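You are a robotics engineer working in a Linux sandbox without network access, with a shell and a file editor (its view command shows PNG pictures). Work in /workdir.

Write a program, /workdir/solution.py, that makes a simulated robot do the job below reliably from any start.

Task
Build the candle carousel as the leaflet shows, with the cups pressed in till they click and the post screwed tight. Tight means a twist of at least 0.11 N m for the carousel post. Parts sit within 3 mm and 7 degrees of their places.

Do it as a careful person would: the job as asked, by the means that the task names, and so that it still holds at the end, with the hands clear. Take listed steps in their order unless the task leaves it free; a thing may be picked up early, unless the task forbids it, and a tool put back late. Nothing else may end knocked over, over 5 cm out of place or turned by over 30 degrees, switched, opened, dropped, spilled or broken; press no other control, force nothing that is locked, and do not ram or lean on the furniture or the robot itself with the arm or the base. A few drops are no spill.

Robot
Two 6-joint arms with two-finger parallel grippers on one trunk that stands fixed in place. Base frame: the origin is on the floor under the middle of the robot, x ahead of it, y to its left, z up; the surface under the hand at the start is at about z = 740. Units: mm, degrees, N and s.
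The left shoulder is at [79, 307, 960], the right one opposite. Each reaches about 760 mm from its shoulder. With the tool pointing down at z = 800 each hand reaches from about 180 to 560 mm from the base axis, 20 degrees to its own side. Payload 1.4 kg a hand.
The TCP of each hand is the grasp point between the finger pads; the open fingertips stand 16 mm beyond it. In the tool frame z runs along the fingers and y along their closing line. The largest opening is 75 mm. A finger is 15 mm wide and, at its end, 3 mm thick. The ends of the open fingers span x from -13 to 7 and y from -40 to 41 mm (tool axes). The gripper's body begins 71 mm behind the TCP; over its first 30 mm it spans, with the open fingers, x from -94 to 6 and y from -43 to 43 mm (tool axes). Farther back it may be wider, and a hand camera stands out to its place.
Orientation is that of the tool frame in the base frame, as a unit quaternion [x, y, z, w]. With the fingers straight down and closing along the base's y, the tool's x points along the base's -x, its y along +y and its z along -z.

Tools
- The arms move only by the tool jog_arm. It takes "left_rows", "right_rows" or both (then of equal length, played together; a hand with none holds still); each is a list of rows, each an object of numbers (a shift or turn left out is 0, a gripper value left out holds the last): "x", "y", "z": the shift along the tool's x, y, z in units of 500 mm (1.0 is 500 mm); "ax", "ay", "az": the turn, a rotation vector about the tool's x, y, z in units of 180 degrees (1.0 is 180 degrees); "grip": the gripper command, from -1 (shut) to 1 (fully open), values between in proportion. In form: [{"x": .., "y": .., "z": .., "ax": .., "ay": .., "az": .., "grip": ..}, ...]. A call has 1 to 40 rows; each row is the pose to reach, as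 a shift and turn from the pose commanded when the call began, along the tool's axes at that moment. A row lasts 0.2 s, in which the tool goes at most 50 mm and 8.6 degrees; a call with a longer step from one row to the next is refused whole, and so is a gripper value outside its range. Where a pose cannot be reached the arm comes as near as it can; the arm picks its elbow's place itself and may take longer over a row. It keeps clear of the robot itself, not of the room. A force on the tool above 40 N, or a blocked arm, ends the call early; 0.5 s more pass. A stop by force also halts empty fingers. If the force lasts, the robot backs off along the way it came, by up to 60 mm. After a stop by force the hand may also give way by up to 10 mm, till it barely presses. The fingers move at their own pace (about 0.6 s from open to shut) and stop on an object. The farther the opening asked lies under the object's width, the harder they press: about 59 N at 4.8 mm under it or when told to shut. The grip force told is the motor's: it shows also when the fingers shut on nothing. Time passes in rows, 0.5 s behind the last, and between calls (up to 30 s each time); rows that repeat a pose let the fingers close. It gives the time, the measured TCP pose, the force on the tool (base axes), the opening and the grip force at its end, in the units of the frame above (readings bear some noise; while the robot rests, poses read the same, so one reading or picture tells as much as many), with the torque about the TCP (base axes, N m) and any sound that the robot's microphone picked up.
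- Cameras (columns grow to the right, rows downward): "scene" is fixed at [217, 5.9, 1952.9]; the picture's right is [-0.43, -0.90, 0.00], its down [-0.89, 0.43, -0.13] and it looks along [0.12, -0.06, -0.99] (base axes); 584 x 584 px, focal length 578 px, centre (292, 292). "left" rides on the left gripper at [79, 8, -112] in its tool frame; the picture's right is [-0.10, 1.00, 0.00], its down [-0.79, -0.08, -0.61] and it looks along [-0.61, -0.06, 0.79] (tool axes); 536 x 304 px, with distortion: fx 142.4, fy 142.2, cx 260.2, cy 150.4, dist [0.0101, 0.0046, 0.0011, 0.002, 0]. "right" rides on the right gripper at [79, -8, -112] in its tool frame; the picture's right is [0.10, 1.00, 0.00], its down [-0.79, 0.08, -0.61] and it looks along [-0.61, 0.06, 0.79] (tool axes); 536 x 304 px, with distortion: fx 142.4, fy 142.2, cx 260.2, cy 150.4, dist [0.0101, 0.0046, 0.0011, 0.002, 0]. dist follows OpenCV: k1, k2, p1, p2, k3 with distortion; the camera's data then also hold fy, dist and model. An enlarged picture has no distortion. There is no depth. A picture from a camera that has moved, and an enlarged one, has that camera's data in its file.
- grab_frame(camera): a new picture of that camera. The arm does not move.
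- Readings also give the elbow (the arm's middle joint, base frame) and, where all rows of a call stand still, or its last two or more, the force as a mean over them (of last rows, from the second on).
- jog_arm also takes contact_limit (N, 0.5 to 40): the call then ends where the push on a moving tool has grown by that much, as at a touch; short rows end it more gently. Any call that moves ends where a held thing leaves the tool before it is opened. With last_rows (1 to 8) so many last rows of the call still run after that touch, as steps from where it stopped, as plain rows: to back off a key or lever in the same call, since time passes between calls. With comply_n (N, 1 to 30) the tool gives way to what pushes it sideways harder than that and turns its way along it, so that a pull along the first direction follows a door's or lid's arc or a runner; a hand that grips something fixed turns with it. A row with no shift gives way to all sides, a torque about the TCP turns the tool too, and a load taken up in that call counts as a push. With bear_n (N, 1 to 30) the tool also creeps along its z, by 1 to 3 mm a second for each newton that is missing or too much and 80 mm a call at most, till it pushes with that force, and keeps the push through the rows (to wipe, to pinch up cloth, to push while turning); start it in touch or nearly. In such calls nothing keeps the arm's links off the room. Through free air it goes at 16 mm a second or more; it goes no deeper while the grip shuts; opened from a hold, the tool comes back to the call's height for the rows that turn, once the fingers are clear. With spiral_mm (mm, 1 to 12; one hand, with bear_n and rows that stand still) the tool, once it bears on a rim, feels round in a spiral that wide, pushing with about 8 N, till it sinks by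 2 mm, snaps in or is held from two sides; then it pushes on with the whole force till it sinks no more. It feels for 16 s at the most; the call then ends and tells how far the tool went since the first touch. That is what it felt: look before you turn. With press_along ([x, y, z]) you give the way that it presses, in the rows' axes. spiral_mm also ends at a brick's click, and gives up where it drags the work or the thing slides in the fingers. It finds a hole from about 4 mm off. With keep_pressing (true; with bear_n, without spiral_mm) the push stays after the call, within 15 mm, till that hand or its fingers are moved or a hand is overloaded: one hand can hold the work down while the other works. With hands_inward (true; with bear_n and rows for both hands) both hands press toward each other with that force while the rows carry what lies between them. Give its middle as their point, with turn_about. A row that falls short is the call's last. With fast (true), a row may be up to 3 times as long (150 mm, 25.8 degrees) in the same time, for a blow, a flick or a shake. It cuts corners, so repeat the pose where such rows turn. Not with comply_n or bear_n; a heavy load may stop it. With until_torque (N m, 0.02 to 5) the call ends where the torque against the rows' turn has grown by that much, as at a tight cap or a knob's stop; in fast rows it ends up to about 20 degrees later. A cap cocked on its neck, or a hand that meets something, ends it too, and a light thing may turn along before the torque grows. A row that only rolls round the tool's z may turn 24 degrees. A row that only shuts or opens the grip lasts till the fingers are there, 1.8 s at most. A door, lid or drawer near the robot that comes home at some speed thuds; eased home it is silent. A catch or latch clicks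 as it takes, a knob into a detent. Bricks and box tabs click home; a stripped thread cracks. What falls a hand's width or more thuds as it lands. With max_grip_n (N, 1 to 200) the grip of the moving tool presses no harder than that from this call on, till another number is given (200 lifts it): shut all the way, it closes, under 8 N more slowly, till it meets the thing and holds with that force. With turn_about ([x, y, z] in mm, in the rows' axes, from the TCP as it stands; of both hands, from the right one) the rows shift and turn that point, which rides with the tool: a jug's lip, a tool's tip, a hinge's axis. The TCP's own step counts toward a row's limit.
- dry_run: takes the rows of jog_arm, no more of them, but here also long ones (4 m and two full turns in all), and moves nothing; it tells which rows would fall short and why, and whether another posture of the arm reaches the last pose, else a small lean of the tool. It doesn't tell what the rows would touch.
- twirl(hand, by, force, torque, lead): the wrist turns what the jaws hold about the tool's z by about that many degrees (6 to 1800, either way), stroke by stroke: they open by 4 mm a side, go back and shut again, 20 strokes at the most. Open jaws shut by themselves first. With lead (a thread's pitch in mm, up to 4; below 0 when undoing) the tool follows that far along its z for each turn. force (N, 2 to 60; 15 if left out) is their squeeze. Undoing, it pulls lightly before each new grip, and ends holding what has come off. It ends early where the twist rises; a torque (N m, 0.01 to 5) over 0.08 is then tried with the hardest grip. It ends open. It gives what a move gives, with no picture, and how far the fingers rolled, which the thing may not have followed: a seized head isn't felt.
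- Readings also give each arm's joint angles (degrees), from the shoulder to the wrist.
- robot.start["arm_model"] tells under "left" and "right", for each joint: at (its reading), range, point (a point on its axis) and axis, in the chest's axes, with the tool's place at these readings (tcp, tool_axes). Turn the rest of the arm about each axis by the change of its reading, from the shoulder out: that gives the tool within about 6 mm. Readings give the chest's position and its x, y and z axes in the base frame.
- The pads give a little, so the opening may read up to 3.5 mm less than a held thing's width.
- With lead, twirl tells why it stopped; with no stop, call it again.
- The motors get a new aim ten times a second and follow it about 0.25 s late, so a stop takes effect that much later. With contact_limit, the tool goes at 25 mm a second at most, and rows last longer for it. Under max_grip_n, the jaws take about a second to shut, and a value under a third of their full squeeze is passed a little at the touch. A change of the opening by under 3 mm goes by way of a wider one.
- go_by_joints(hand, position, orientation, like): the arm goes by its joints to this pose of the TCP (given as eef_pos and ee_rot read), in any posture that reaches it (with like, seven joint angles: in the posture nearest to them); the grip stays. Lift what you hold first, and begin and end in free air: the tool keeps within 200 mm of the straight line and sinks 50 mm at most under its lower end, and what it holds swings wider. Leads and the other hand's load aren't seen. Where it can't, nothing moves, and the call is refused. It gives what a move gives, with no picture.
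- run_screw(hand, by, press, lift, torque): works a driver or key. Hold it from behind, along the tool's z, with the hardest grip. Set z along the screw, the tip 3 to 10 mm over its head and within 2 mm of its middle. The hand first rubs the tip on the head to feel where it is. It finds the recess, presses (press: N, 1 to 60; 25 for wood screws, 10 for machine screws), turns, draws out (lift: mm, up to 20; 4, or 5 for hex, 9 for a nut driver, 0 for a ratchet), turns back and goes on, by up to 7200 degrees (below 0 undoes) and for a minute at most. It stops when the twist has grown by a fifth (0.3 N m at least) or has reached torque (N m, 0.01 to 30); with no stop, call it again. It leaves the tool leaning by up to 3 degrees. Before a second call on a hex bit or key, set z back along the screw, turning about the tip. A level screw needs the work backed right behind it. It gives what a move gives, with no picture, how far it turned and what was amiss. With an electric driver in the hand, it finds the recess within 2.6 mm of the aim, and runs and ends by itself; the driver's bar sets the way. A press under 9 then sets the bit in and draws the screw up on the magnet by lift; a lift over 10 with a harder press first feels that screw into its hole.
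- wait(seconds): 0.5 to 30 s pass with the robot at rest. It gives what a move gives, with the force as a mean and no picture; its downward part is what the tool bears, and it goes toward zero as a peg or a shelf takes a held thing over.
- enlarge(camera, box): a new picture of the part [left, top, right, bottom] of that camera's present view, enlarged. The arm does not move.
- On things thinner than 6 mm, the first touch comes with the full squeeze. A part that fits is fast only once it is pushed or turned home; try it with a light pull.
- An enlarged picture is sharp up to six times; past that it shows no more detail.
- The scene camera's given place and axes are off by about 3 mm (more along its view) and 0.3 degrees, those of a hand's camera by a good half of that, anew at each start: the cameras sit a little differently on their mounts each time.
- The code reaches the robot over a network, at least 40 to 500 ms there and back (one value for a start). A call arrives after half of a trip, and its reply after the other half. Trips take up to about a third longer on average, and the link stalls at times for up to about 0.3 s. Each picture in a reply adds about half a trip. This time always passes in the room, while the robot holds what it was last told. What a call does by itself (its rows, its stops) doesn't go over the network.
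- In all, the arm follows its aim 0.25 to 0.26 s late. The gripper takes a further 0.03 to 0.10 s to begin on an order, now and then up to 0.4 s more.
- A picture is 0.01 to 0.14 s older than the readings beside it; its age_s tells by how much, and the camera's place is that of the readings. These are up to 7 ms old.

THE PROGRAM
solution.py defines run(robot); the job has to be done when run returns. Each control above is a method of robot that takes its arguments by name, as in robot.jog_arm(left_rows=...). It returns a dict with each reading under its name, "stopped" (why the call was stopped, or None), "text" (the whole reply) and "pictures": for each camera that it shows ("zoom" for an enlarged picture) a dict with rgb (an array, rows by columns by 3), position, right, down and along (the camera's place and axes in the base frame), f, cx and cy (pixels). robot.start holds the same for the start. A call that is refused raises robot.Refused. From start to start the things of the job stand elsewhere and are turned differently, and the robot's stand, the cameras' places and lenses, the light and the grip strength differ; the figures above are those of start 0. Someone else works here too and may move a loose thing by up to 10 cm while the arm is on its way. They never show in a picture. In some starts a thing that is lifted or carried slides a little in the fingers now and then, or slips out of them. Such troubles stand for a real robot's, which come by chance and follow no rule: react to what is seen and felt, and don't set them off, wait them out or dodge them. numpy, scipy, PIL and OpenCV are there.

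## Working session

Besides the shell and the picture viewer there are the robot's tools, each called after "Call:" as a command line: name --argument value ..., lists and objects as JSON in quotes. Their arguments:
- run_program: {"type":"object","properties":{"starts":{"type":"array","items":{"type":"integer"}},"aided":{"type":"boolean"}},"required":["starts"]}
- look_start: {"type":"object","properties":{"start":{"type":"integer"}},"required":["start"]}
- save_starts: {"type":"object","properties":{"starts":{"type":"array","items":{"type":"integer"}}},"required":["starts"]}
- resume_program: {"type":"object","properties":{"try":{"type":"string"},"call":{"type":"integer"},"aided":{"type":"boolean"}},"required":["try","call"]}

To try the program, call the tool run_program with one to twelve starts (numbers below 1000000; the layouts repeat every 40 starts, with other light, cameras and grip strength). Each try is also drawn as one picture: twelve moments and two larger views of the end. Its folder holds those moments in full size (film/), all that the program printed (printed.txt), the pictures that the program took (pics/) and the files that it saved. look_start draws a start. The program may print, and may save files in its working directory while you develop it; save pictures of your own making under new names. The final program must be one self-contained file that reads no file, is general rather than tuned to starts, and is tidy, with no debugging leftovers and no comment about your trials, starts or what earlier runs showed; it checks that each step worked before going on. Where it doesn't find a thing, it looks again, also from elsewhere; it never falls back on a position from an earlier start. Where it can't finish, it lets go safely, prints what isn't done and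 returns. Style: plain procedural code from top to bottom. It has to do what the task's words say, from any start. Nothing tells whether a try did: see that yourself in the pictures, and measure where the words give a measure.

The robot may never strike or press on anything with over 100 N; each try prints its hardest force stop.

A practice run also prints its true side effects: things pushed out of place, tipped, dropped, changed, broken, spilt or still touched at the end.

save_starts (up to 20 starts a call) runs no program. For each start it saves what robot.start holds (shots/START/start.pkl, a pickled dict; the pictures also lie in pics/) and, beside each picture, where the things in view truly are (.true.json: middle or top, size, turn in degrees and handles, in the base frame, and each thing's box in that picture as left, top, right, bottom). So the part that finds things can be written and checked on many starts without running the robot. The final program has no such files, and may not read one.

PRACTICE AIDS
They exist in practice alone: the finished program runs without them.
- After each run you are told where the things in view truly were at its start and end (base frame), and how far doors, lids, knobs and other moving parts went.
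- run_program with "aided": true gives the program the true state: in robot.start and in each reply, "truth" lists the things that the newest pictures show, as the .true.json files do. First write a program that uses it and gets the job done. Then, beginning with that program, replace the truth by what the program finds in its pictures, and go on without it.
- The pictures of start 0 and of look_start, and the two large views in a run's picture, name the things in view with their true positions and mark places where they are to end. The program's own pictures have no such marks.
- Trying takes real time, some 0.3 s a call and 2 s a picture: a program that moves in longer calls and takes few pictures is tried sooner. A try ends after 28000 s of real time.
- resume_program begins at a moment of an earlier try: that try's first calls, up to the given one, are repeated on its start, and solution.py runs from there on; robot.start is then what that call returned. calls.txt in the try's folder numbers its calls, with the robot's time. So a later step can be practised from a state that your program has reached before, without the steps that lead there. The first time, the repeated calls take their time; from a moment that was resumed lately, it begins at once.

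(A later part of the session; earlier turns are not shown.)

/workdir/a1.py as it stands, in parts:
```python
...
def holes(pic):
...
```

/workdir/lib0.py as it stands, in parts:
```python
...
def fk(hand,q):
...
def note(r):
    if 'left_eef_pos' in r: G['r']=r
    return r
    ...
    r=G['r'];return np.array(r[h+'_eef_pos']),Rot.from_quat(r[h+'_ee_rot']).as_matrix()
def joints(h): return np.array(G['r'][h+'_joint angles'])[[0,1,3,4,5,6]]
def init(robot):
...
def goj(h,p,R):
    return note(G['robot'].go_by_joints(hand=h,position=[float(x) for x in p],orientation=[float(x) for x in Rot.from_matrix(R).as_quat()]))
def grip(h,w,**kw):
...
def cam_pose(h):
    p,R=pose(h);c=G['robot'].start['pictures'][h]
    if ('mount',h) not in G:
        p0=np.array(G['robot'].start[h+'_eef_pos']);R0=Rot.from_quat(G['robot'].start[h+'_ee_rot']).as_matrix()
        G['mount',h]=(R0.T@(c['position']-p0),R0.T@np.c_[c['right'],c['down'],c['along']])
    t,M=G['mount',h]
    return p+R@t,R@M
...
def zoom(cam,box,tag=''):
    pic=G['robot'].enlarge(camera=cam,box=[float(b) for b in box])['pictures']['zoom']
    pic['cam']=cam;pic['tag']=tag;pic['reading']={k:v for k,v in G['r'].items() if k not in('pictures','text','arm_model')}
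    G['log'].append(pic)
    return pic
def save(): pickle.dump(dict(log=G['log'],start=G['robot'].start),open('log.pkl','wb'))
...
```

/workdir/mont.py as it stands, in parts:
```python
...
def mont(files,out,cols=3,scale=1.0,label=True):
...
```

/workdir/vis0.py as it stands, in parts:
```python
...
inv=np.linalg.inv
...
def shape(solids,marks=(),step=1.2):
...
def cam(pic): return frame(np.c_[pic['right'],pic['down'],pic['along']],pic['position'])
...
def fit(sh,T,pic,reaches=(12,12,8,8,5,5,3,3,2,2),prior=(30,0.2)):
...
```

View /workdir/v/a.png

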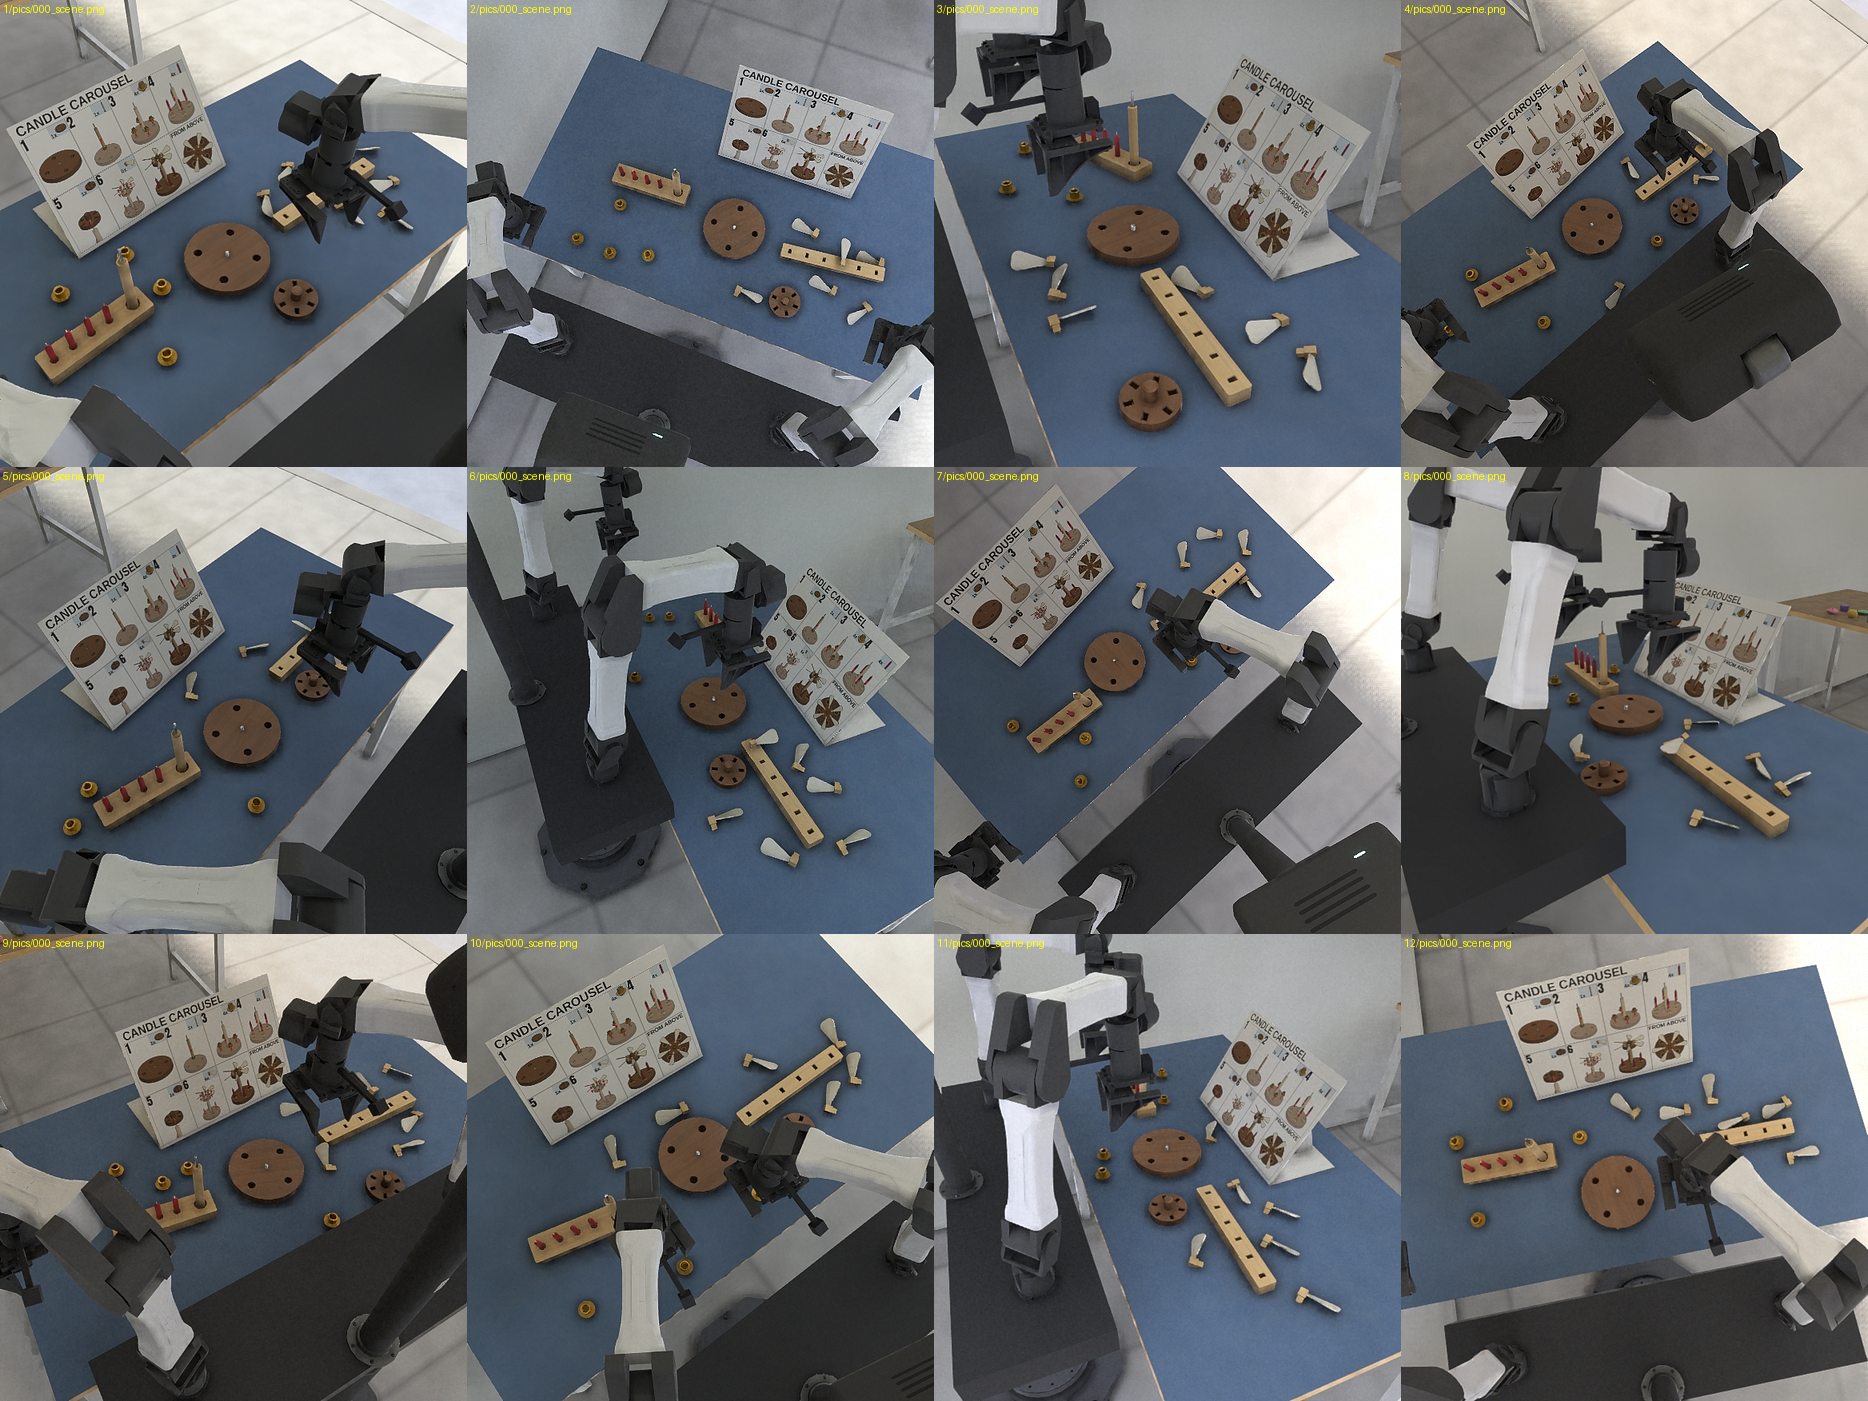

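```bash
cd /workdir
python - <<'E'
import pickle,numpy as np
from lib0 import *
D=pickle.load(open('runs/004_start4/log.pkl','rb'))
s=D['start'];print({k:v for k,v in s.items() if k not in('pictures','text','arm_model','truth')})
print({k:v for k,v in s['pictures']['left'].items() if k!='rgb'})
for p in D['log'][3:6]:
    print({k:v for k,v in p.items() if k not in('rgb','reading')})
    r=p['reading'];h=p['cam'];q=np.array(r[h+'_joint angles'])[[0,1,3,4,5,6]]
    P,R=fk(h,q);print(P-r[h+'_eef_pos'],repr(r[h+'_ee_rot']))
    R=Rot.from_quat(r[h+'_ee_rot']).as_matrix();print((R.T@(np.array(p['position'])-r[h+'_eef_pos'])).tolist(),(R.T@np.c_[p['right'],p['down'],p['along']]).round(4).tolist())
E
cat runs/004_start4/calls.txt | head -8 | cut -c1-300; ls runs/004_start4 runs/004_start4/pics | head -20
```

```text
{'stopped': None, 'time': 0.0, 'left_eef_pos': [310.1, 366.8, 960.2], 'left_ee_rot': [0.0, 1.0, 0.009, -0.006], 'left_contact_force': [0.0, 0.1, 0.0], 'left_torque': [-0.03, -0.01, 0.02], 'left_grip_width': 75.0, 'left_grasp_force': 0.0, 'left_joint angles': [-12.1, 7.1, 0.0, 101.7, 71.7, 91.1, -12.2], 'left_elbow': [110.8, 311.0, 1222.0], 'right_eef_pos': [318.1, -328.8, 962.9], 'right_ee_rot': [-0.003, 1.0, 0.003, 0.003], 'right_contact_force': [-0.6, -0.2, -0.6], 'right_torque': [0.0, 0.01, 0.0], 'right_grip_width': 75.0, 'right_grasp_force': 0.1, 'right_joint angles': [-5.6, 6.7, 0.0, 101.3, 71.8, 89.6, -5.9], 'right_elbow': [111.0, -305.2, 1222.1], 'chest position': [0.2, -0.0, 959.9], 'chest axes': [[1.0, -0.0002, 0.0], [0.0002, 1.0, 0.0], [0.0, 0.0, 1.0]]}
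{'position': array([ 233.5,  373.1, 1074.4]), 'right': array([0.1 , 1.  , 0.02]), 'down': array([ 0.79, -0.09,  0.6 ]), 'along': array([ 0.6 , -0.05, -0.8 ]), 'f': 142.4, 'cx': 260.2, 'cy': 150.4, 'fy': 142.2, 'dist': array([0.01, 0.  , 0.  , 0.  , 0.  ]), 'model': 'radial', 'age_s': 0.046}
{'position': array([ 292.4, -176.5,  994.4]), 'right': array([-0.91,  0.08, -0.42]), 'down': array([-0.05,  0.95,  0.3 ]), 'along': array([ 0.42,  0.29, -0.86]), 'f': 398.5, 'cx': 267.7, 'cy': 153.3, 'age_s': 0.042, 'cam': 'right', 'tag': 'base'}
[-0.15 -0.09 -0.08] [-0.589, 0.763, -0.262, 0.036]
[79.78364513578171, -7.77407785551985, -111.51140606388199] [[0.0955, -0.7849, -0.6123], [0.9955, 0.0763, 0.0574], [0.0017, -0.615, 0.7885]]
{'position': array([ 360.5, -270. , 1005.9]), 'right': array([-0.84,  0.51,  0.19]), 'down': array([0.52, 0.65, 0.55]), 'along': array([ 0.16,  0.56, -0.81]), 'f': 441.9, 'cx': 264.9, 'cy': 152.3, 'age_s': 0.041, 'cam': 'right', 'tag': 'base'}
[-0.11  0.02  0.1 ] [-0.444, 0.89, 0.066, -0.079]
[80.0874728079589, -8.739312565198393, -112.86324076120711] [[0.0997, -0.7862, -0.6099], [0.995, 0.0815, 0.0573], [0.0047, -0.6126, 0.7904]]
{'position': array([ 325.9, -230.3, 1000.2]), 'right': array([-0.95,  0.28, -0.16]), 'down': array([0.16, 0.84, 0.52]), 'along': array([ 0.28,  0.47, -0.84]), 'f': 416.8, 'cx': 268.7, 'cy': 154.8, 'age_s': 0.04, 'cam': 'right', 'tag': 'base'}
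[0.1  0.25 0.32] [-0.553, 0.828, -0.094, 0.011]
[79.79099875043735, -7.370846203828652, -112.53918048682962] [[0.0993, -0.788, -0.6077], [0.995, 0.0802, 0.0587], [0.0025, -0.6104, 0.792]]
1 1.2 s go_by_joints
2 1.3 s enlarge
3 2.7 s go_by_joints
4 2.8 s enlarge
5 4.3 s go_by_joints
6 4.4 s enlarge
7 5.8 s go_by_joints
8 6.0 s enlarge
runs/004_start4:
calls.txt
film
film.png
log.pkl
pics
printed.txt
solution.py

runs/004_start4/pics:
000_left.json
000_left.png
000_right.json
000_right.png
000_scene.json
000_scene.png
002_zoom.json
002_zoom.png
004_zoom.json
004_zoom.png
```

```bash
mkdir -p /workdir/src /workdir/old && cd /workdir && mv a?.py a1.pkl e?.py old/ && cat > src/1_geometry.py <<'E'
"""Build the candle carousel: post, four cups, four candles, hub and six vanes.

Poses are 4x4 matrices in the base frame; units are mm, degrees and N.
"""
import cv2
import numpy as np
from numpy.linalg import inv, norm
from scipy import ndimage
from scipy.optimize import least_squares
from scipy.spatial import ConvexHull
from scipy.spatial.transform import Rotation

TABLE = 740.0
HANDS = ("left", "right")
SIDE = {"left": 1.0, "right": -1.0}
X, Y, Z = 0, 1, 2

state = {}      # the robot, its last readings and what is known about each arm
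things = []     # everything found on the table
dice = np.random.default_rng(0)


class Trouble(Exception):
    """A step did not work out."""


# ---------------------------------------------------------------- geometry

def shift(x=0.0, y=0.0, z=0.0):
    xyz = np.stack(np.broadcast_arrays(x, y, z), -1)
    pose = np.tile(np.eye(4), xyz.shape[:-1] + (1, 1))
    pose[..., :3, 3] = xyz
    return pose


def turn(axis, degrees):
    angle = np.radians(degrees)
    i, j = (axis + 1) % 3, (axis + 2) % 3
    pose = np.tile(np.eye(4), np.shape(angle) + (1, 1))
    pose[..., i, i] = pose[..., j, j] = np.cos(angle)
    pose[..., j, i] = np.sin(angle)
    pose[..., i, j] = -np.sin(angle)
    return pose


def pose_of(rotation, position):
    pose = shift(*position)
    pose[:3, :3] = rotation
    return pose


def put(pose, points):
    """The points of a frame, seen from the frame in which its pose is given."""
    return np.asarray(points) @ np.swapaxes(pose[..., :3, :3], -1, -2) + pose[..., None, :3, 3]


def as_step(pose):
    """A pose as shift and rotation vector."""
    return np.r_[pose[:3, 3], Rotation.from_matrix(pose[:3, :3]).as_rotvec(degrees=True)]


def from_step(step):
    return pose_of(Rotation.from_rotvec(step[3:], degrees=True).as_matrix(), step[:3])


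def yaw_of(pose):
    return np.degrees(np.arctan2(pose[..., 1, 0], pose[..., 0, 0]))


def tilt_of(pose):
    return np.degrees(np.arccos(np.clip(pose[..., 2, 2], -1, 1)))


def wrap(degrees, period=360.0):
    return (degrees + period / 2) % period - period / 2


def grid(*axes):
    """All combinations of the given values, as one flat array for each."""
    return [a.ravel() for a in np.meshgrid(*axes, indexing="ij")]


# ---------------------------------------------------------------- kinematics

JOINT_LOW = np.array([-148.0, -88, 2, -88, 2, -118])
JOINT_HIGH = np.array([173.0, 118, 175, 88, 178, 118])
UPPER_ARM, FOREARM, ELBOW_OFFSET, WRIST = 264.0, 245.0, 60.0, 74.0
FLANGE = shift(166.3, 0, -44) @ turn(Y, 90)


def arm_root(hand):
    return shift(60, 300 * SIDE[hand], 960)


def links(hand, joints):
    """The frames of upper arm, forearm, wrist and tool."""
    s = SIDE[hand]
    q = np.moveaxis(np.asarray(joints, float), -1, 0)
    upper = arm_root(hand) @ turn(Z, -s * q[0]) @ shift(20) @ turn(Y, q[1])
    fore = upper @ shift(z=UPPER_ARM) @ turn(Y, q[2] - 90)
    wrist = fore @ shift(FOREARM, 0, ELBOW_OFFSET) @ turn(Y, q[3])
    tool = wrist @ shift(WRIST) @ turn(Z, s * (q[4] - 90)) @ turn(X, -s * q[5]) @ FLANGE
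    return upper, fore, wrist, tool


def tool_at(hand, joints):
    return links(hand, joints)[3]


def joints_for(hand, tool):
    """Joint angles for tool poses; NaN where the arm is too short."""
    s = SIDE[hand]
    centre = inv(arm_root(hand)) @ tool @ inv(FLANGE)
    bearing = np.degrees(np.arctan2(centre[..., 1, 3], centre[..., 0, 3]))
    m = turn(Z, -bearing) @ centre
    pitch = np.arctan2(-m[..., 2, 0], m[..., 0, 0])
    out = m[..., 0, 3] - 20 - WRIST * np.cos(pitch)
    up = m[..., 2, 3] + WRIST * np.sin(pitch)
    fore = np.hypot(FOREARM, ELBOW_OFFSET)
    cosine = (out ** 2 + up ** 2 - UPPER_ARM ** 2 - fore ** 2) / (2 * UPPER_ARM * fore)
    bend = np.arccos(np.where(abs(cosine) < 1, cosine, np.nan))
    shoulder = np.arctan2(out, up) - np.arctan2(fore * np.sin(bend), UPPER_ARM + fore * np.cos(bend))
    elbow = bend + np.arctan2(ELBOW_OFFSET, FOREARM)
    swing = np.arcsin(np.clip(m[..., 1, 0], -1, 1))
    roll = np.arctan2(-m[..., 1, 2], m[..., 1, 1])
    return np.degrees(np.stack([-s * np.radians(bearing), shoulder, elbow, pitch - shoulder - elbow + np.pi / 2,
                                np.pi / 2 + s * swing, -s * roll], -1))
E
cat > x1.py <<'E'
import pickle
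def run(robot):
    log=[];h='right';r=robot.start
    def rd(r): return np.array(r[h+'_joint angles'])[[0,1,3,4,5,6]]
    def tp(r): return pose_of(Rotation.from_quat(r[h+'_ee_rot']).as_matrix(),r[h+'_eef_pos'])
    aim=joints_for(h,tp(r))
    print(aim-rd(r))
    def go(qs,tag,**kw):
        nonlocal aim
        T0=inv(tool_at(h,aim));rows=[]
        for q in qs:
            s=as_step(T0@tool_at(h,q));rows.append(dict(zip(['x','y','z','ax','ay','az'],map(float,np.r_[s[:3]/500,s[3:]/180]))))
        r=robot.jog_arm(**{h+'_rows':rows},**kw);aim=np.array(qs[-1]);log.append((tag,aim,rd(r),tp(r),r['time'],r[h+'_contact_force']));return r
    e=robot.enlarge(camera=h,box=[200,100,300,160]);print(list(e.keys()),e['text']);print({k:repr(np.array(v).tolist()) for k,v in e['pictures']['zoom'].items() if k!='rgb'})
    for tgt in [shift(450,-250,1000)@turn(Y,180-20),shift(330,-250,1000)@turn(Z,50)@turn(Y,180)]:
        q=joints_for(h,tgt)
        go(np.linspace(aim,q,16)[1:],'big')
        for i in range(3): go([aim],'rest')
        for d in [1]*10+[-1]*16+[1]*12: go([aim+0.12*d],'step')
        for i in range(14): go([aim+dice.normal(0,.8,6)],'rand')
        go([aim],'rest')
    pickle.dump(log,open('log.pkl','wb'))
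E
cat src/1_geometry.py x1.py > solution.py
```

```text
(no output)
```

Call:
run_program --starts '[3,6]'

```text
start 3: the program ran to its end; ended at 110 s after 115 calls; force stops 0; side effects: none; picture: runs/007_start3/film.png
truly, at the start (base frame, mm): carousel base middle [496.0, -19.0, 756.0], turned 11.0 degrees; small red candle middle [538.0, 381.0, 788.0], turned -68.0 degrees; small red candle middle [553.0, 344.0, 788.0], turned -68.0 degrees; small red candle middle [568.0, 306.0, 788.0], turned -68.0 degrees; small red candle middle [583.0, 269.0, 788.0], turned -68.0 degrees; rotor hub middle [356.0, -396.0, 762.0], turned 51.0 degrees; rotor vane middle [591.0, -444.0, 750.0], turned -128.0 degrees; rotor vane middle [298.0, -12.0, 750.0], turned 153.0 degrees; rotor vane middle [584.0, -343.0, 750.0], turned -176.0 degrees; rotor vane middle [322.0, -94.0, 750.0], turned 60.0 degrees; rotor vane middle [315.0, -188.0, 750.0], turned -3.0 degrees; rotor vane middle [530.0, -198.0, 750.0], turned 106.0 degrees; candle cup middle [439.0, 164.0, 754.0], turned -5.0 degrees; candle cup middle [431.0, 322.0, 754.0], turned -162.0 degrees; candle cup middle [317.0, 260.0, 754.0], turned -91.0 degrees; candle cup middle [401.0, 428.0, 754.0], turned 31.0 degrees
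truly, at the end (base frame, mm): carousel base middle [496.0, -19.0, 756.0], turned 11.0 degrees; small red candle middle [538.0, 381.0, 788.0], turned -68.0 degrees; rotor hub middle [356.0, -396.0, 762.0], turned 51.0 degrees; rotor vane middle [591.0, -444.0, 750.0], turned -128.0 degrees; rotor vane middle [298.0, -12.0, 750.0], turned 153.0 degrees; rotor vane middle [584.0, -343.0, 750.0], turned -176.0 degrees; rotor vane middle [322.0, -94.0, 750.0], turned 60.0 degrees; rotor vane middle [315.0, -188.0, 750.0], turned -3.0 degrees; rotor vane middle [530.0, -198.0, 750.0], turned 106.0 degrees; candle cup middle [439.0, 164.0, 754.0], turned -5.0 degrees; candle cup middle [431.0, 322.0, 754.0], turned -162.0 degrees; candle cup middle [317.0, 260.0, 754.0], turned -91.0 degrees; candle cup middle [401.0, 428.0, 754.0], turned 31.0 degrees; carousel post middle [604.0, 218.0, 845.0], turned -68.0 degrees; vane rack middle [470.0, -300.0, 753.0], turned -90.0 degrees; candle rack middle [572.0, 297.0, 754.0], turned -68.0 degrees
[ 0.01289169 -0.08429528  0.13808884 -0.1018386   0.00087434 -0.0165975 ]
['stopped', 'text', '5.10 times; it has an f, cx and cy of its own', 'pictures'] 5.10 times; it has an f, cx and cy of its own
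{'position': '[243.1, -97.2, 1074.9]', 'right': '[-0.1002, 0.995, -0.0006]', 'down': '[0.7849, 0.0793, 0.6145]', 'along': '[0.6115, 0.0611, -0.7889]', 'f': '725.6', 'cx': '320.3', 'cy': '257.1', 'age_s': '0.031'}

start 6: the program ran to its end; ended at 127 s after 115 calls; force stops 0; side effects: none; picture: runs/007_start6/film.png
truly, at the start (base frame, mm): carousel base middle [405.0, -140.0, 756.0], turned -51.0 degrees; small red candle middle [554.0, 213.0, 788.0], turned -91.0 degrees; small red candle middle [553.0, 173.0, 788.0], turned -91.0 degrees; small red candle middle [552.0, 133.0, 788.0], turned -91.0 degrees; small red candle middle [551.0, 93.0, 788.0], turned -91.0 degrees; rotor hub middle [336.0, -355.0, 762.0], turned -89.0 degrees; rotor vane middle [453.0, -325.0, 770.0], turned 0.0 degrees; rotor vane middle [522.0, -398.0, 750.0], turned 40.0 degrees; rotor vane middle [525.0, -487.0, 750.0], turned 144.0 degrees; rotor vane middle [343.0, -580.0, 750.0], turned 122.0 degrees; rotor vane middle [274.0, -462.0, 750.0], turned -9.0 degrees; rotor vane middle [500.0, -629.0, 750.0], turned -3.0 degrees; candle cup middle [253.0, 279.0, 754.0], turned 117.0 degrees; candle cup middle [443.0, 266.0, 754.0], turned -100.0 degrees; candle cup middle [382.0, 289.0, 754.0], turned -165.0 degrees; candle cup middle [240.0, 42.0, 754.0], turned -89.0 degrees
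truly, at the end (base frame, mm): carousel base middle [405.0, -140.0, 756.0], turned -51.0 degrees; small red candle middle [554.0, 213.0, 788.0], turned -91.0 degrees; small red candle middle [553.0, 173.0, 788.0], turned -91.0 degrees; small red candle middle [551.0, 93.0, 788.0], turned -91.0 degrees; rotor hub middle [336.0, -355.0, 762.0], turned -89.0 degrees; rotor vane middle [453.0, -325.0, 770.0], turned 0.0 degrees; rotor vane middle [522.0, -398.0, 750.0], turned 40.0 degrees; rotor vane middle [525.0, -487.0, 750.0], turned 144.0 degrees; rotor vane middle [343.0, -580.0, 750.0], turned 122.0 degrees; rotor vane middle [274.0, -462.0, 750.0], turned -9.0 degrees; rotor vane middle [500.0, -629.0, 750.0], turned -3.0 degrees; candle cup middle [253.0, 279.0, 754.0], turned 117.0 degrees; candle cup middle [443.0, 266.0, 754.0], turned -100.0 degrees; candle cup middle [382.0, 289.0, 754.0], turned -165.0 degrees; candle cup middle [240.0, 42.0, 754.0], turned -89.0 degrees; carousel post middle [550.0, 38.0, 845.0], turned -91.0 degrees
[ 0.05602298 -0.05502193  0.05981975 -0.08451862 -0.00359955 -0.04297097]
['stopped', 'text', '5.10 times; it has an f, cx and cy of its own', 'pictures'] 5.10 times; it has an f, cx and cy of its own
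{'position': '[259.9, -270.2, 1115.4]', 'right': '[-0.0962, 0.9954, 0.0068]', 'down': '[0.7846, 0.0716, 0.6159]', 'along': '[0.6125, 0.0646, -0.7878]', 'f': '725.6', 'cx': '320.3', 'cy': '257.1', 'age_s': '0.101'}
```

```bash
cd /workdir && cat > /tmp/p.py <<'E'
exec(open('src/1_geometry.py').read())
import pickle
np.set_printoptions(precision=2,suppress=True,linewidth=170)
import matplotlib;matplotlib.use('Agg');import matplotlib.pyplot as plt
fig,ax=plt.subplots(6,2,figsize=(16,10))
for k,s in enumerate((3,6)):
    L=pickle.load(open(f'runs/007_start{s}/log.pkl','rb'))
    A=np.array([l[1] for l in L]);Q=np.array([(l[2]+joints_for('right',l[3]))/2 for l in L])
    for j in range(6):
        ax[j,k].plot(A[:,j]-Q[:,j],'.-');ax[j,k].plot(np.clip(np.diff(A[:,j],prepend=A[0,j]),-1,1)*.5,'r.',ms=3);ax[j,k].grid()
plt.tight_layout();plt.savefig('v/a.png',dpi=80)
E
python /tmp/p.py 2>&1 | tail -3
```

```text
    import matplotlib;matplotlib.use('Agg');import matplotlib.pyplot as plt
    ^^^^^^^^^^^^^^^^^
ModuleNotFoundError: No module named 'matplotlib'
```

```bash
cd /workdir && cat > plot.py <<'E'
import numpy as np,cv2
from PIL import Image
def panel(series,w=700,h=170,ylim=None,title='',xs=None):
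    im=np.full((h,w,3),255,np.uint8);cols=[(0,0,220),(220,0,0),(0,150,0),(200,120,0),(150,0,150),(0,150,150),(90,90,90)]
    lo,hi=ylim or (min(np.nanmin(s) for s in series),max(np.nanmax(s) for s in series))
    Y=lambda v:int(h-8-(v-lo)/(hi-lo+1e-9)*(h-16))
    for v in np.linspace(lo,hi,5): cv2.line(im,(0,Y(v)),(w,Y(v)),(220,220,220));cv2.putText(im,'%.2f'%v,(0,Y(v)+4),0,.35,(0,0,0))
    for s,c in zip(series,cols):
        P=np.array([(40+int(i*(w-45)/max(1,len(s)-1)),Y(v)) for i,v in enumerate(s)],np.int32)
        cv2.polylines(im,[P],False,c);[cv2.circle(im,tuple(map(int,p)),2,c,-1) for p in P]
    cv2.putText(im,title,(w//2,12),0,.45,(0,0,0));return im
def sheet(rows,out='v/a.png'): Image.fromarray(np.vstack([np.hstack(r) for r in rows])).save(out)
E
cat > /tmp/p.py <<'E'
exec(open('src/1_geometry.py').read())
import pickle,sys;sys.path.insert(0,'.')
from plot import *
rows=[[] for j in range(6)]
for k,s in enumerate((3,6)):
    L=pickle.load(open(f'runs/007_start{s}/log.pkl','rb'))
    A=np.array([l[1] for l in L]);Q=np.array([(l[2]+joints_for('right',l[3]))/2 for l in L])
    for j in range(6):
        rows[j].append(panel([A[:,j]-Q[:,j],np.clip(np.diff(A[:,j],prepend=A[0,j]),-1,1)*.5],ylim=(-.8,.8),title=f'j{j}'))
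sheet(rows)
E
python /tmp/p.py
```

```text
(no output)
```

View /workdir/v/a.png

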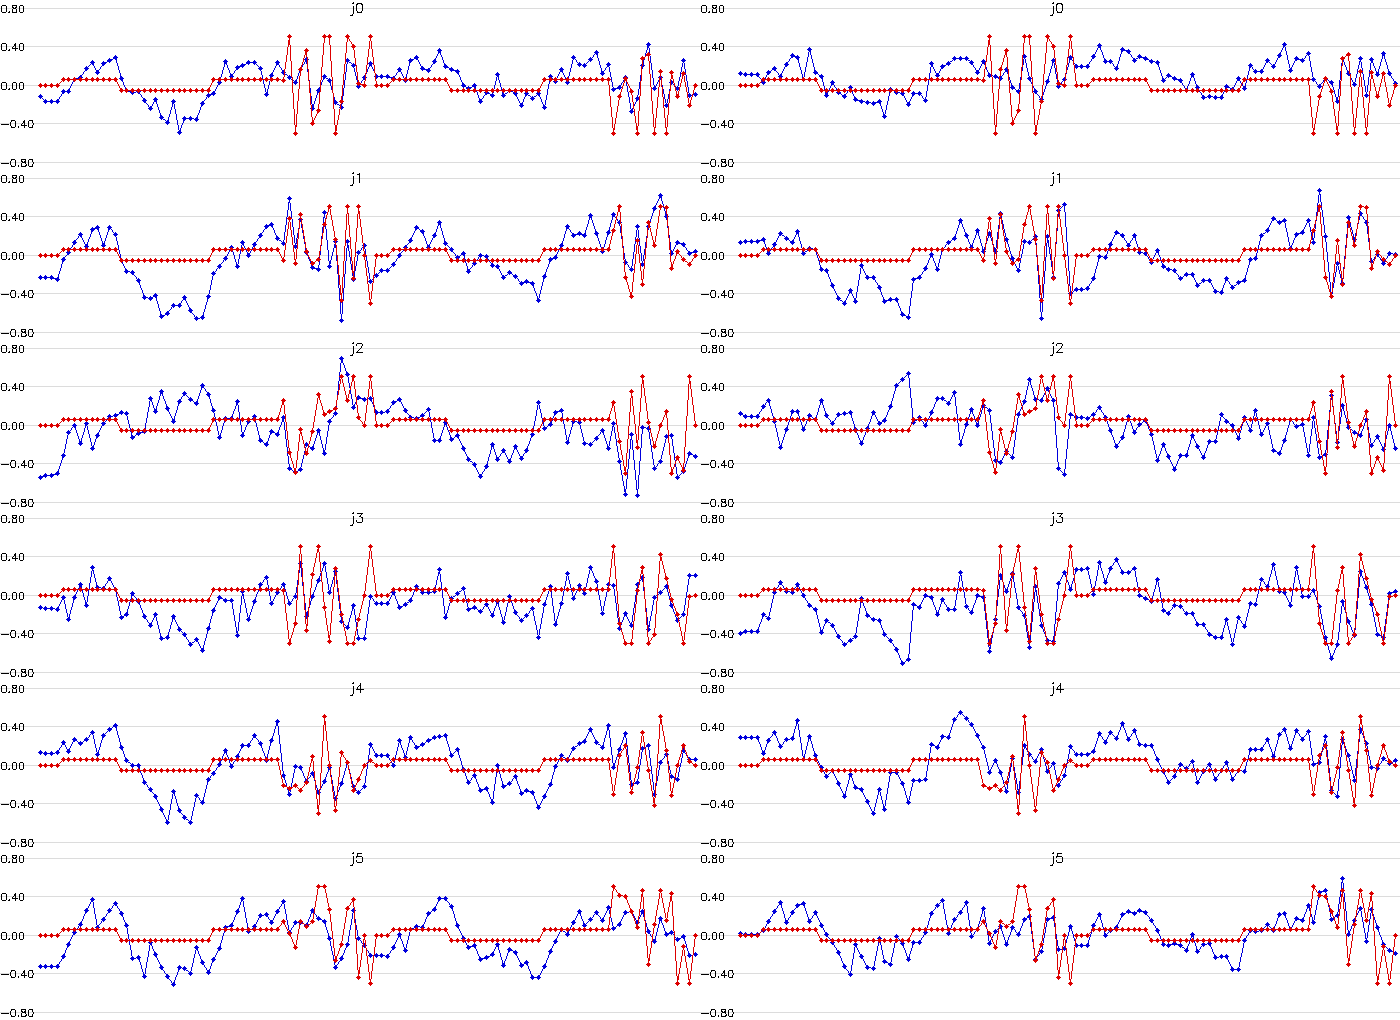

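```bash
cd /workdir && cat > x1.py <<'E'
import pickle
def run(robot):
    log=[];h='right';r=robot.start
    def rd(r): return np.array(r[h+'_joint angles'])[[0,1,3,4,5,6]]
    def tp(r): return pose_of(Rotation.from_quat(r[h+'_ee_rot']).as_matrix(),r[h+'_eef_pos'])
    aim=joints_for(h,tp(r))
    def go(qs,tag,pic=True,**kw):
        nonlocal aim
        T0=inv(tool_at(h,aim));rows=[]
        for q in qs:
            s=as_step(T0@tool_at(h,q));rows.append(dict(zip(['x','y','z','ax','ay','az'],map(float,np.r_[s[:3]/500,s[3:]/180]))))
        r=robot.jog_arm(**{h+'_rows':rows},**kw);aim=np.array(qs[-1])
        p=robot.enlarge(camera=h,box=[130,40,390,190])['pictures']['zoom'] if pic else None
        log.append((tag,aim,rd(r),tp(r),r['time'],r[h+'_contact_force'],p));return r
    b=[t for t in r['truth'] if 'base' in t['name']][0]['centre']
    T=shift(b[0],b[1],850)@turn(Z,30)@turn(Y,180-10)
    go(np.linspace(aim,joints_for(h,shift(z=120)@T),16)[1:],'big',False)
    go(np.linspace(aim,joints_for(h,T),8)[1:],'big')
    go([aim]*3,'rest')
    for d in [1e-3,-1e-3,1e-3]: go([aim+d],'tiny')
    for i in range(10): T=shift(z=-1.5)@T;go([joints_for(h,T)],'down')
    for i in range(6): T=shift(z=-1.5)@T;go([joints_for(h,T)]*4,'down4')
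    for i in range(8): T=shift(y=1)@T;go([joints_for(h,T)]*2,'y')
    for i in range(8): T=shift(y=-1)@T;go([joints_for(h,T)]*2,'-y')
    pickle.dump((log,robot.start['truth']),open('log.pkl','wb'))
E
cat src/1_geometry.py x1.py > solution.py
```

```text
(no output)
```

Call:
run_program --starts '[4]' --aided true

```text
start 4: the program ran to its end; ended at 53 s after 75 calls; force stops 0; side effects: none; picture: runs/008_start4/film.png
truly, at the start (base frame, mm): carousel base middle [407.0, -97.0, 756.0], turned -149.0 degrees; small red candle middle [443.0, 262.0, 788.0], turned -102.0 degrees; small red candle middle [435.0, 223.0, 788.0], turned -102.0 degrees; small red candle middle [427.0, 184.0, 788.0], turned -102.0 degrees; small red candle middle [419.0, 145.0, 788.0], turned -102.0 degrees; rotor hub middle [258.0, -343.0, 762.0], turned -159.0 degrees; rotor vane middle [290.0, -470.0, 750.0], turned -137.0 degrees; rotor vane middle [203.0, -10.0, 750.0], turned 106.0 degrees; rotor vane middle [479.0, -313.0, 750.0], turned 160.0 degrees; rotor vane middle [377.0, -630.0, 750.0], turned -94.0 degrees; rotor vane middle [481.0, -424.0, 750.0], turned 77.0 degrees; rotor vane middle [404.0, -541.0, 770.0], turned -3.0 degrees; candle cup middle [275.0, 188.0, 754.0], turned 147.0 degrees; candle cup middle [523.0, 263.0, 754.0], turned -32.0 degrees; candle cup middle [432.0, 396.0, 754.0], turned -126.0 degrees; candle cup middle [242.0, -214.0, 754.0], turned 119.0 degrees
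truly, at the end (base frame, mm): carousel base middle [407.0, -97.0, 756.0], turned -149.0 degrees; small red candle middle [443.0, 262.0, 788.0], turned -102.0 degrees; small red candle middle [435.0, 223.0, 788.0], turned -102.0 degrees; small red candle middle [427.0, 184.0, 788.0], turned -102.0 degrees; small red candle middle [419.0, 145.0, 788.0], turned -102.0 degrees; rotor hub middle [258.0, -343.0, 762.0], turned -159.0 degrees; rotor vane middle [290.0, -470.0, 750.0], turned -137.0 degrees; rotor vane middle [203.0, -10.0, 750.0], turned 106.0 degrees; rotor vane middle [479.0, -313.0, 750.0], turned 160.0 degrees; rotor vane middle [377.0, -630.0, 750.0], turned -94.0 degrees; rotor vane middle [481.0, -424.0, 750.0], turned 77.0 degrees; rotor vane middle [404.0, -541.0, 770.0], turned -3.0 degrees; candle cup middle [275.0, 188.0, 754.0], turned 147.0 degrees; candle cup middle [523.0, 263.0, 754.0], turned -32.0 degrees; candle cup middle [432.0, 396.0, 754.0], turned -126.0 degrees; candle cup middle [242.0, -214.0, 754.0], turned 119.0 degrees
```

```bash
cd /workdir && cat > /tmp/p.py <<'E'
import pickle,sys;sys.path[:0]=['.','old']
import vis0,a1
from plot import *
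exec(open('src/1_geometry.py').read())
L,tr=pickle.load(open('runs/008_start4/log.pkl','rb'));L=L[1:]
t=[t for t in tr if 'base' in t['name']][0];TB=shift(*t['centre'][:2],760)@turn(Z,t['yaw']+45)
M=inv(L[1][3])@vis0.cam(L[1][6])
pic=L[0][6];T=inv(vis0.cam(pic))@TB
T,q=max([vis0.fit(a1.BASE,shift(dx,dy,0)@T,pic,(25,20,15,12,8,6,4,3,2,2)) for dx in(-8,0,8) for dy in(-8,0,8)],key=lambda b:b[1]);print(q)
prev=vis0.cam(pic);out=[]
for l in L:
    pic=l[6];a1.holes(pic);T,q=vis0.fit(a1.BASE,inv(vis0.cam(pic))@prev@T,pic,(6,6,4,4,3,3,2,2,2,2));prev=vis0.cam(pic)
    if l is L[0]: TB=prev@T
    true=TB@inv(T)@inv(M);camp=prev@inv(M);cmd=tool_at('right',l[1])
    out.append(np.r_[(l[3]-cmd)[:3,3],(camp-cmd)[:3,3],(true-cmd)[:3,3]])
out=np.array(out)
sheet([[panel([out[:,j],out[:,3+j],out[:,6+j]],w=1200,h=250,ylim=(-4,4),title='xyz'[j]+' minus command: read blue, campos red, true green')] for j in range(3)])
print([l[0] for l in L])
E
python /tmp/p.py
```

```text
0.8538622129436325
['big', 'rest', 'tiny', 'tiny', 'tiny', 'down', 'down', 'down', 'down', 'down', 'down', 'down', 'down', 'down', 'down', 'down4', 'down4', 'down4', 'down4', 'down4', 'down4', 'y', 'y', 'y', 'y', 'y', 'y', 'y', 'y', '-y', '-y', '-y', '-y', '-y', '-y', '-y', '-y']
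```

View /workdir/v/a.png

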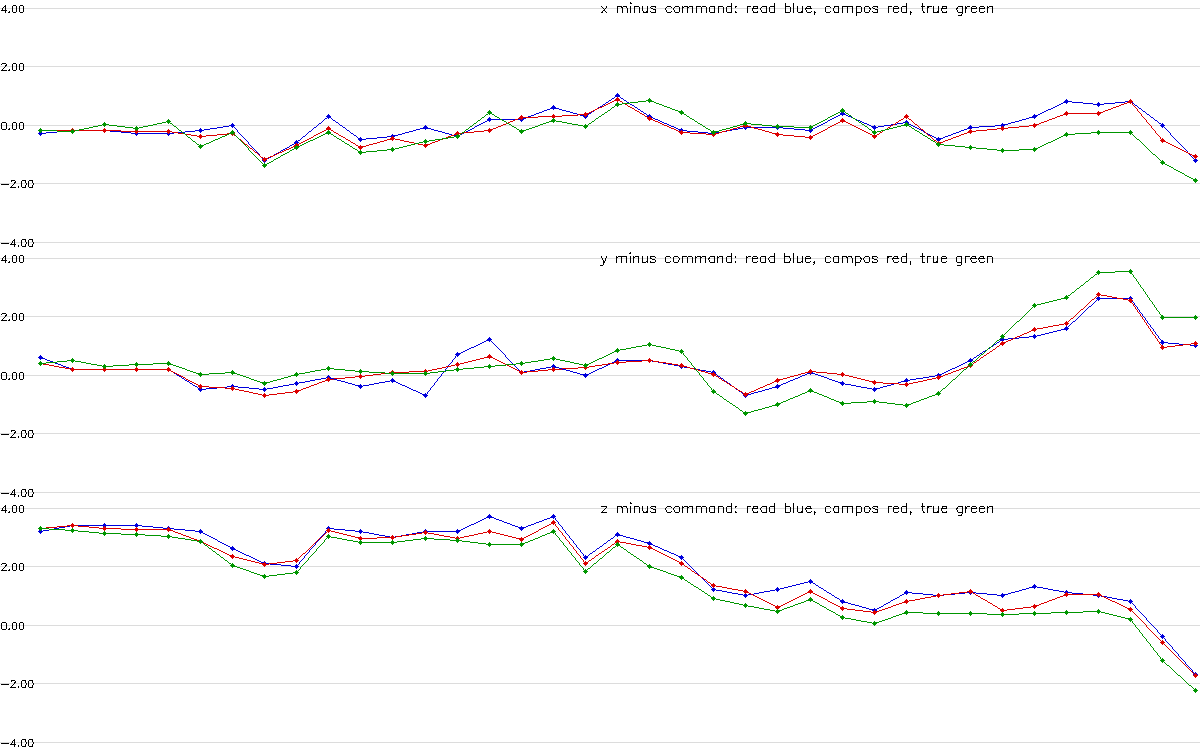

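```bash
cd /workdir
cat > /tmp/p.py <<'E'
import pickle,sys,numpy as np,cv2
from PIL import Image
np.set_printoptions(precision=2,suppress=True,linewidth=170)
def feat(rgb):
    l=np.log(cv2.GaussianBlur(rgb.astype(np.float32),(0,0),.8)+6)
    return np.dstack([l[...,0]-l[...,1],l[...,2]-l[...,1],l.mean(2)])
ims=[]
for s in range(20):
    P=pickle.load(open(f'shots/{s}/start.pkl','rb'))['pictures'];o=''
    for c in ('left','right','scene'):
        f=feat(P[c]['rgb']);m=(f[...,1]-f[...,0]>.33)&(f[...,2]>3.3)
        t=np.median(f[m],0);g=np.median(f[235:290,150:380].reshape(-1,3),0)
        o+=f' {c[0]} table {t} '+(f'grip-t {g-t}' if c!='scene' else '')
    print(s,o)
    if s<12: ims.append(Image.fromarray(P['right' if s%2 else 'left']['rgb']))
sys.path.insert(0,'.');from mont import mont
mont(ims,'v/a.png',3)
E
python /tmp/p.py
```

```text
0  l table [-0.26  0.19  4.41] grip-t [ 0.17 -0.18 -0.32] r table [-0.18  0.2   4.4 ] grip-t [ 0.19 -0.2  -0.32] s table [-0.16  0.18  4.75] 
1  l table [-0.24  0.22  4.54] grip-t [ 0.17 -0.19 -0.38] r table [-0.15  0.19  4.63] grip-t [ 0.2  -0.2  -0.39] s table [-0.19  0.19  4.55] 
2  l table [-0.19  0.19  4.55] grip-t [ 0.17 -0.19 -0.43] r table [-0.21  0.21  4.43] grip-t [ 0.18 -0.15 -0.24] s table [-0.21  0.23  4.55] 
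3  l table [-0.21  0.22  4.3 ] grip-t [ 0.18 -0.19 -0.26] r table [-0.17  0.2   4.36] grip-t [ 0.18 -0.19 -0.06] s table [-0.19  0.21  4.55] 
4  l table [-0.15  0.19  4.64] grip-t [ 0.18 -0.2  -0.26] r table [-0.19  0.19  4.33] grip-t [ 0.19 -0.18 -0.14] s table [-0.17  0.18  4.56] 
5  l table [-0.17  0.19  4.64] grip-t [ 0.17 -0.18 -0.3 ] r table [-0.18  0.2   4.47] grip-t [ 0.18 -0.18 -0.14] s table [-0.2   0.19  4.37] 
6  l table [-0.2   0.17  4.41] grip-t [ 0.17 -0.18 -0.09] r table [-0.17  0.19  4.46] grip-t [ 0.18 -0.21 -0.04] s table [-0.23  0.21  4.52] 
7  l table [-0.18  0.18  4.49] grip-t [ 0.17 -0.19 -0.44] r table [-0.19  0.17  4.44] grip-t [ 0.18 -0.19 -0.33] s table [-0.18  0.19  4.44] 
8  l table [-0.2   0.16  4.35] grip-t [ 0.18 -0.19 -0.14] r table [-0.18  0.18  4.48] grip-t [ 0.2  -0.21 -0.47] s table [-0.18  0.19  4.61] 
9  l table [nan nan nan] grip-t [nan nan nan] r table [-0.16  0.18  4.39] grip-t [ 0.18 -0.21 -0.46] s table [-0.17  0.17  4.58] 
10  l table [-0.16  0.18  4.45] grip-t [ 0.19 -0.21 -0.36] r table [nan nan nan] grip-t [nan nan nan] s table [-0.19  0.18  4.54] 
11  l table [-0.2   0.19  4.26] grip-t [ 0.18 -0.18 -0.33] r table [-0.2   0.19  4.45] grip-t [ 0.18 -0.18 -0.32] s table [-0.19  0.22  4.71] 
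12  l table [-0.19  0.17  4.43] grip-t [ 0.17 -0.19 -0.32] r table [-0.19  0.19  4.29] grip-t [ 0.18 -0.19 -0.09] s table [-0.17  0.18  4.77] 
13  l table [-0.2   0.17  4.42] grip-t [ 0.17 -0.18  0.03] r table [-0.2   0.17  4.32] grip-t [ 0.19 -0.2  -0.31] s table [-0.18  0.19  4.67] 
14  l table [-0.15  0.19  4.4 ] grip-t [ 0.19 -0.21 -0.16] r table [-0.23  0.22  4.23] grip-t [ 0.18 -0.17 -0.24] s table [-0.21  0.23  4.57] 
15  l table [-0.18  0.19  4.34] grip-t [ 0.18 -0.19 -0.22] r table [-0.18  0.19  4.16] grip-t [ 0.18 -0.19  0.01] s table [-0.17  0.19  4.79] 
16  l table [-0.17  0.17  4.51] grip-t [ 0.2  -0.22 -0.41] r table [-0.17  0.17  4.51] grip-t [ 0.19 -0.21 -0.26] s table [-0.15  0.18  4.47] 
17  l table [-0.16  0.17  4.55] grip-t [ 0.19 -0.22 -0.37] r table [-0.25  0.21  4.23] grip-t [ 0.18 -0.2  -0.43] s table [-0.18  0.19  4.36] 
18  l table [-0.19  0.18  4.48] grip-t [ 0.18 -0.2  -0.17] r table [-0.16  0.18  4.66] grip-t [ 0.18 -0.21 -0.26] s table [-0.23  0.21  4.6 ] 
19  l table [-0.2   0.21  4.34] grip-t [ 0.18 -0.19 -0.06] r table [-0.19  0.22  4.24] grip-t [ 0.19 -0.2  -0.17] s table [-0.19  0.2   4.64] 
numpy/_core/fromnumeric.py:3860: RuntimeWarning: Mean of empty slice.
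  return _methods._mean(a, axis=axis, dtype=dtype,
numpy/_core/_methods.py:136: RuntimeWarning: invalid value encountered in divide
  ret = um.true_divide(
```

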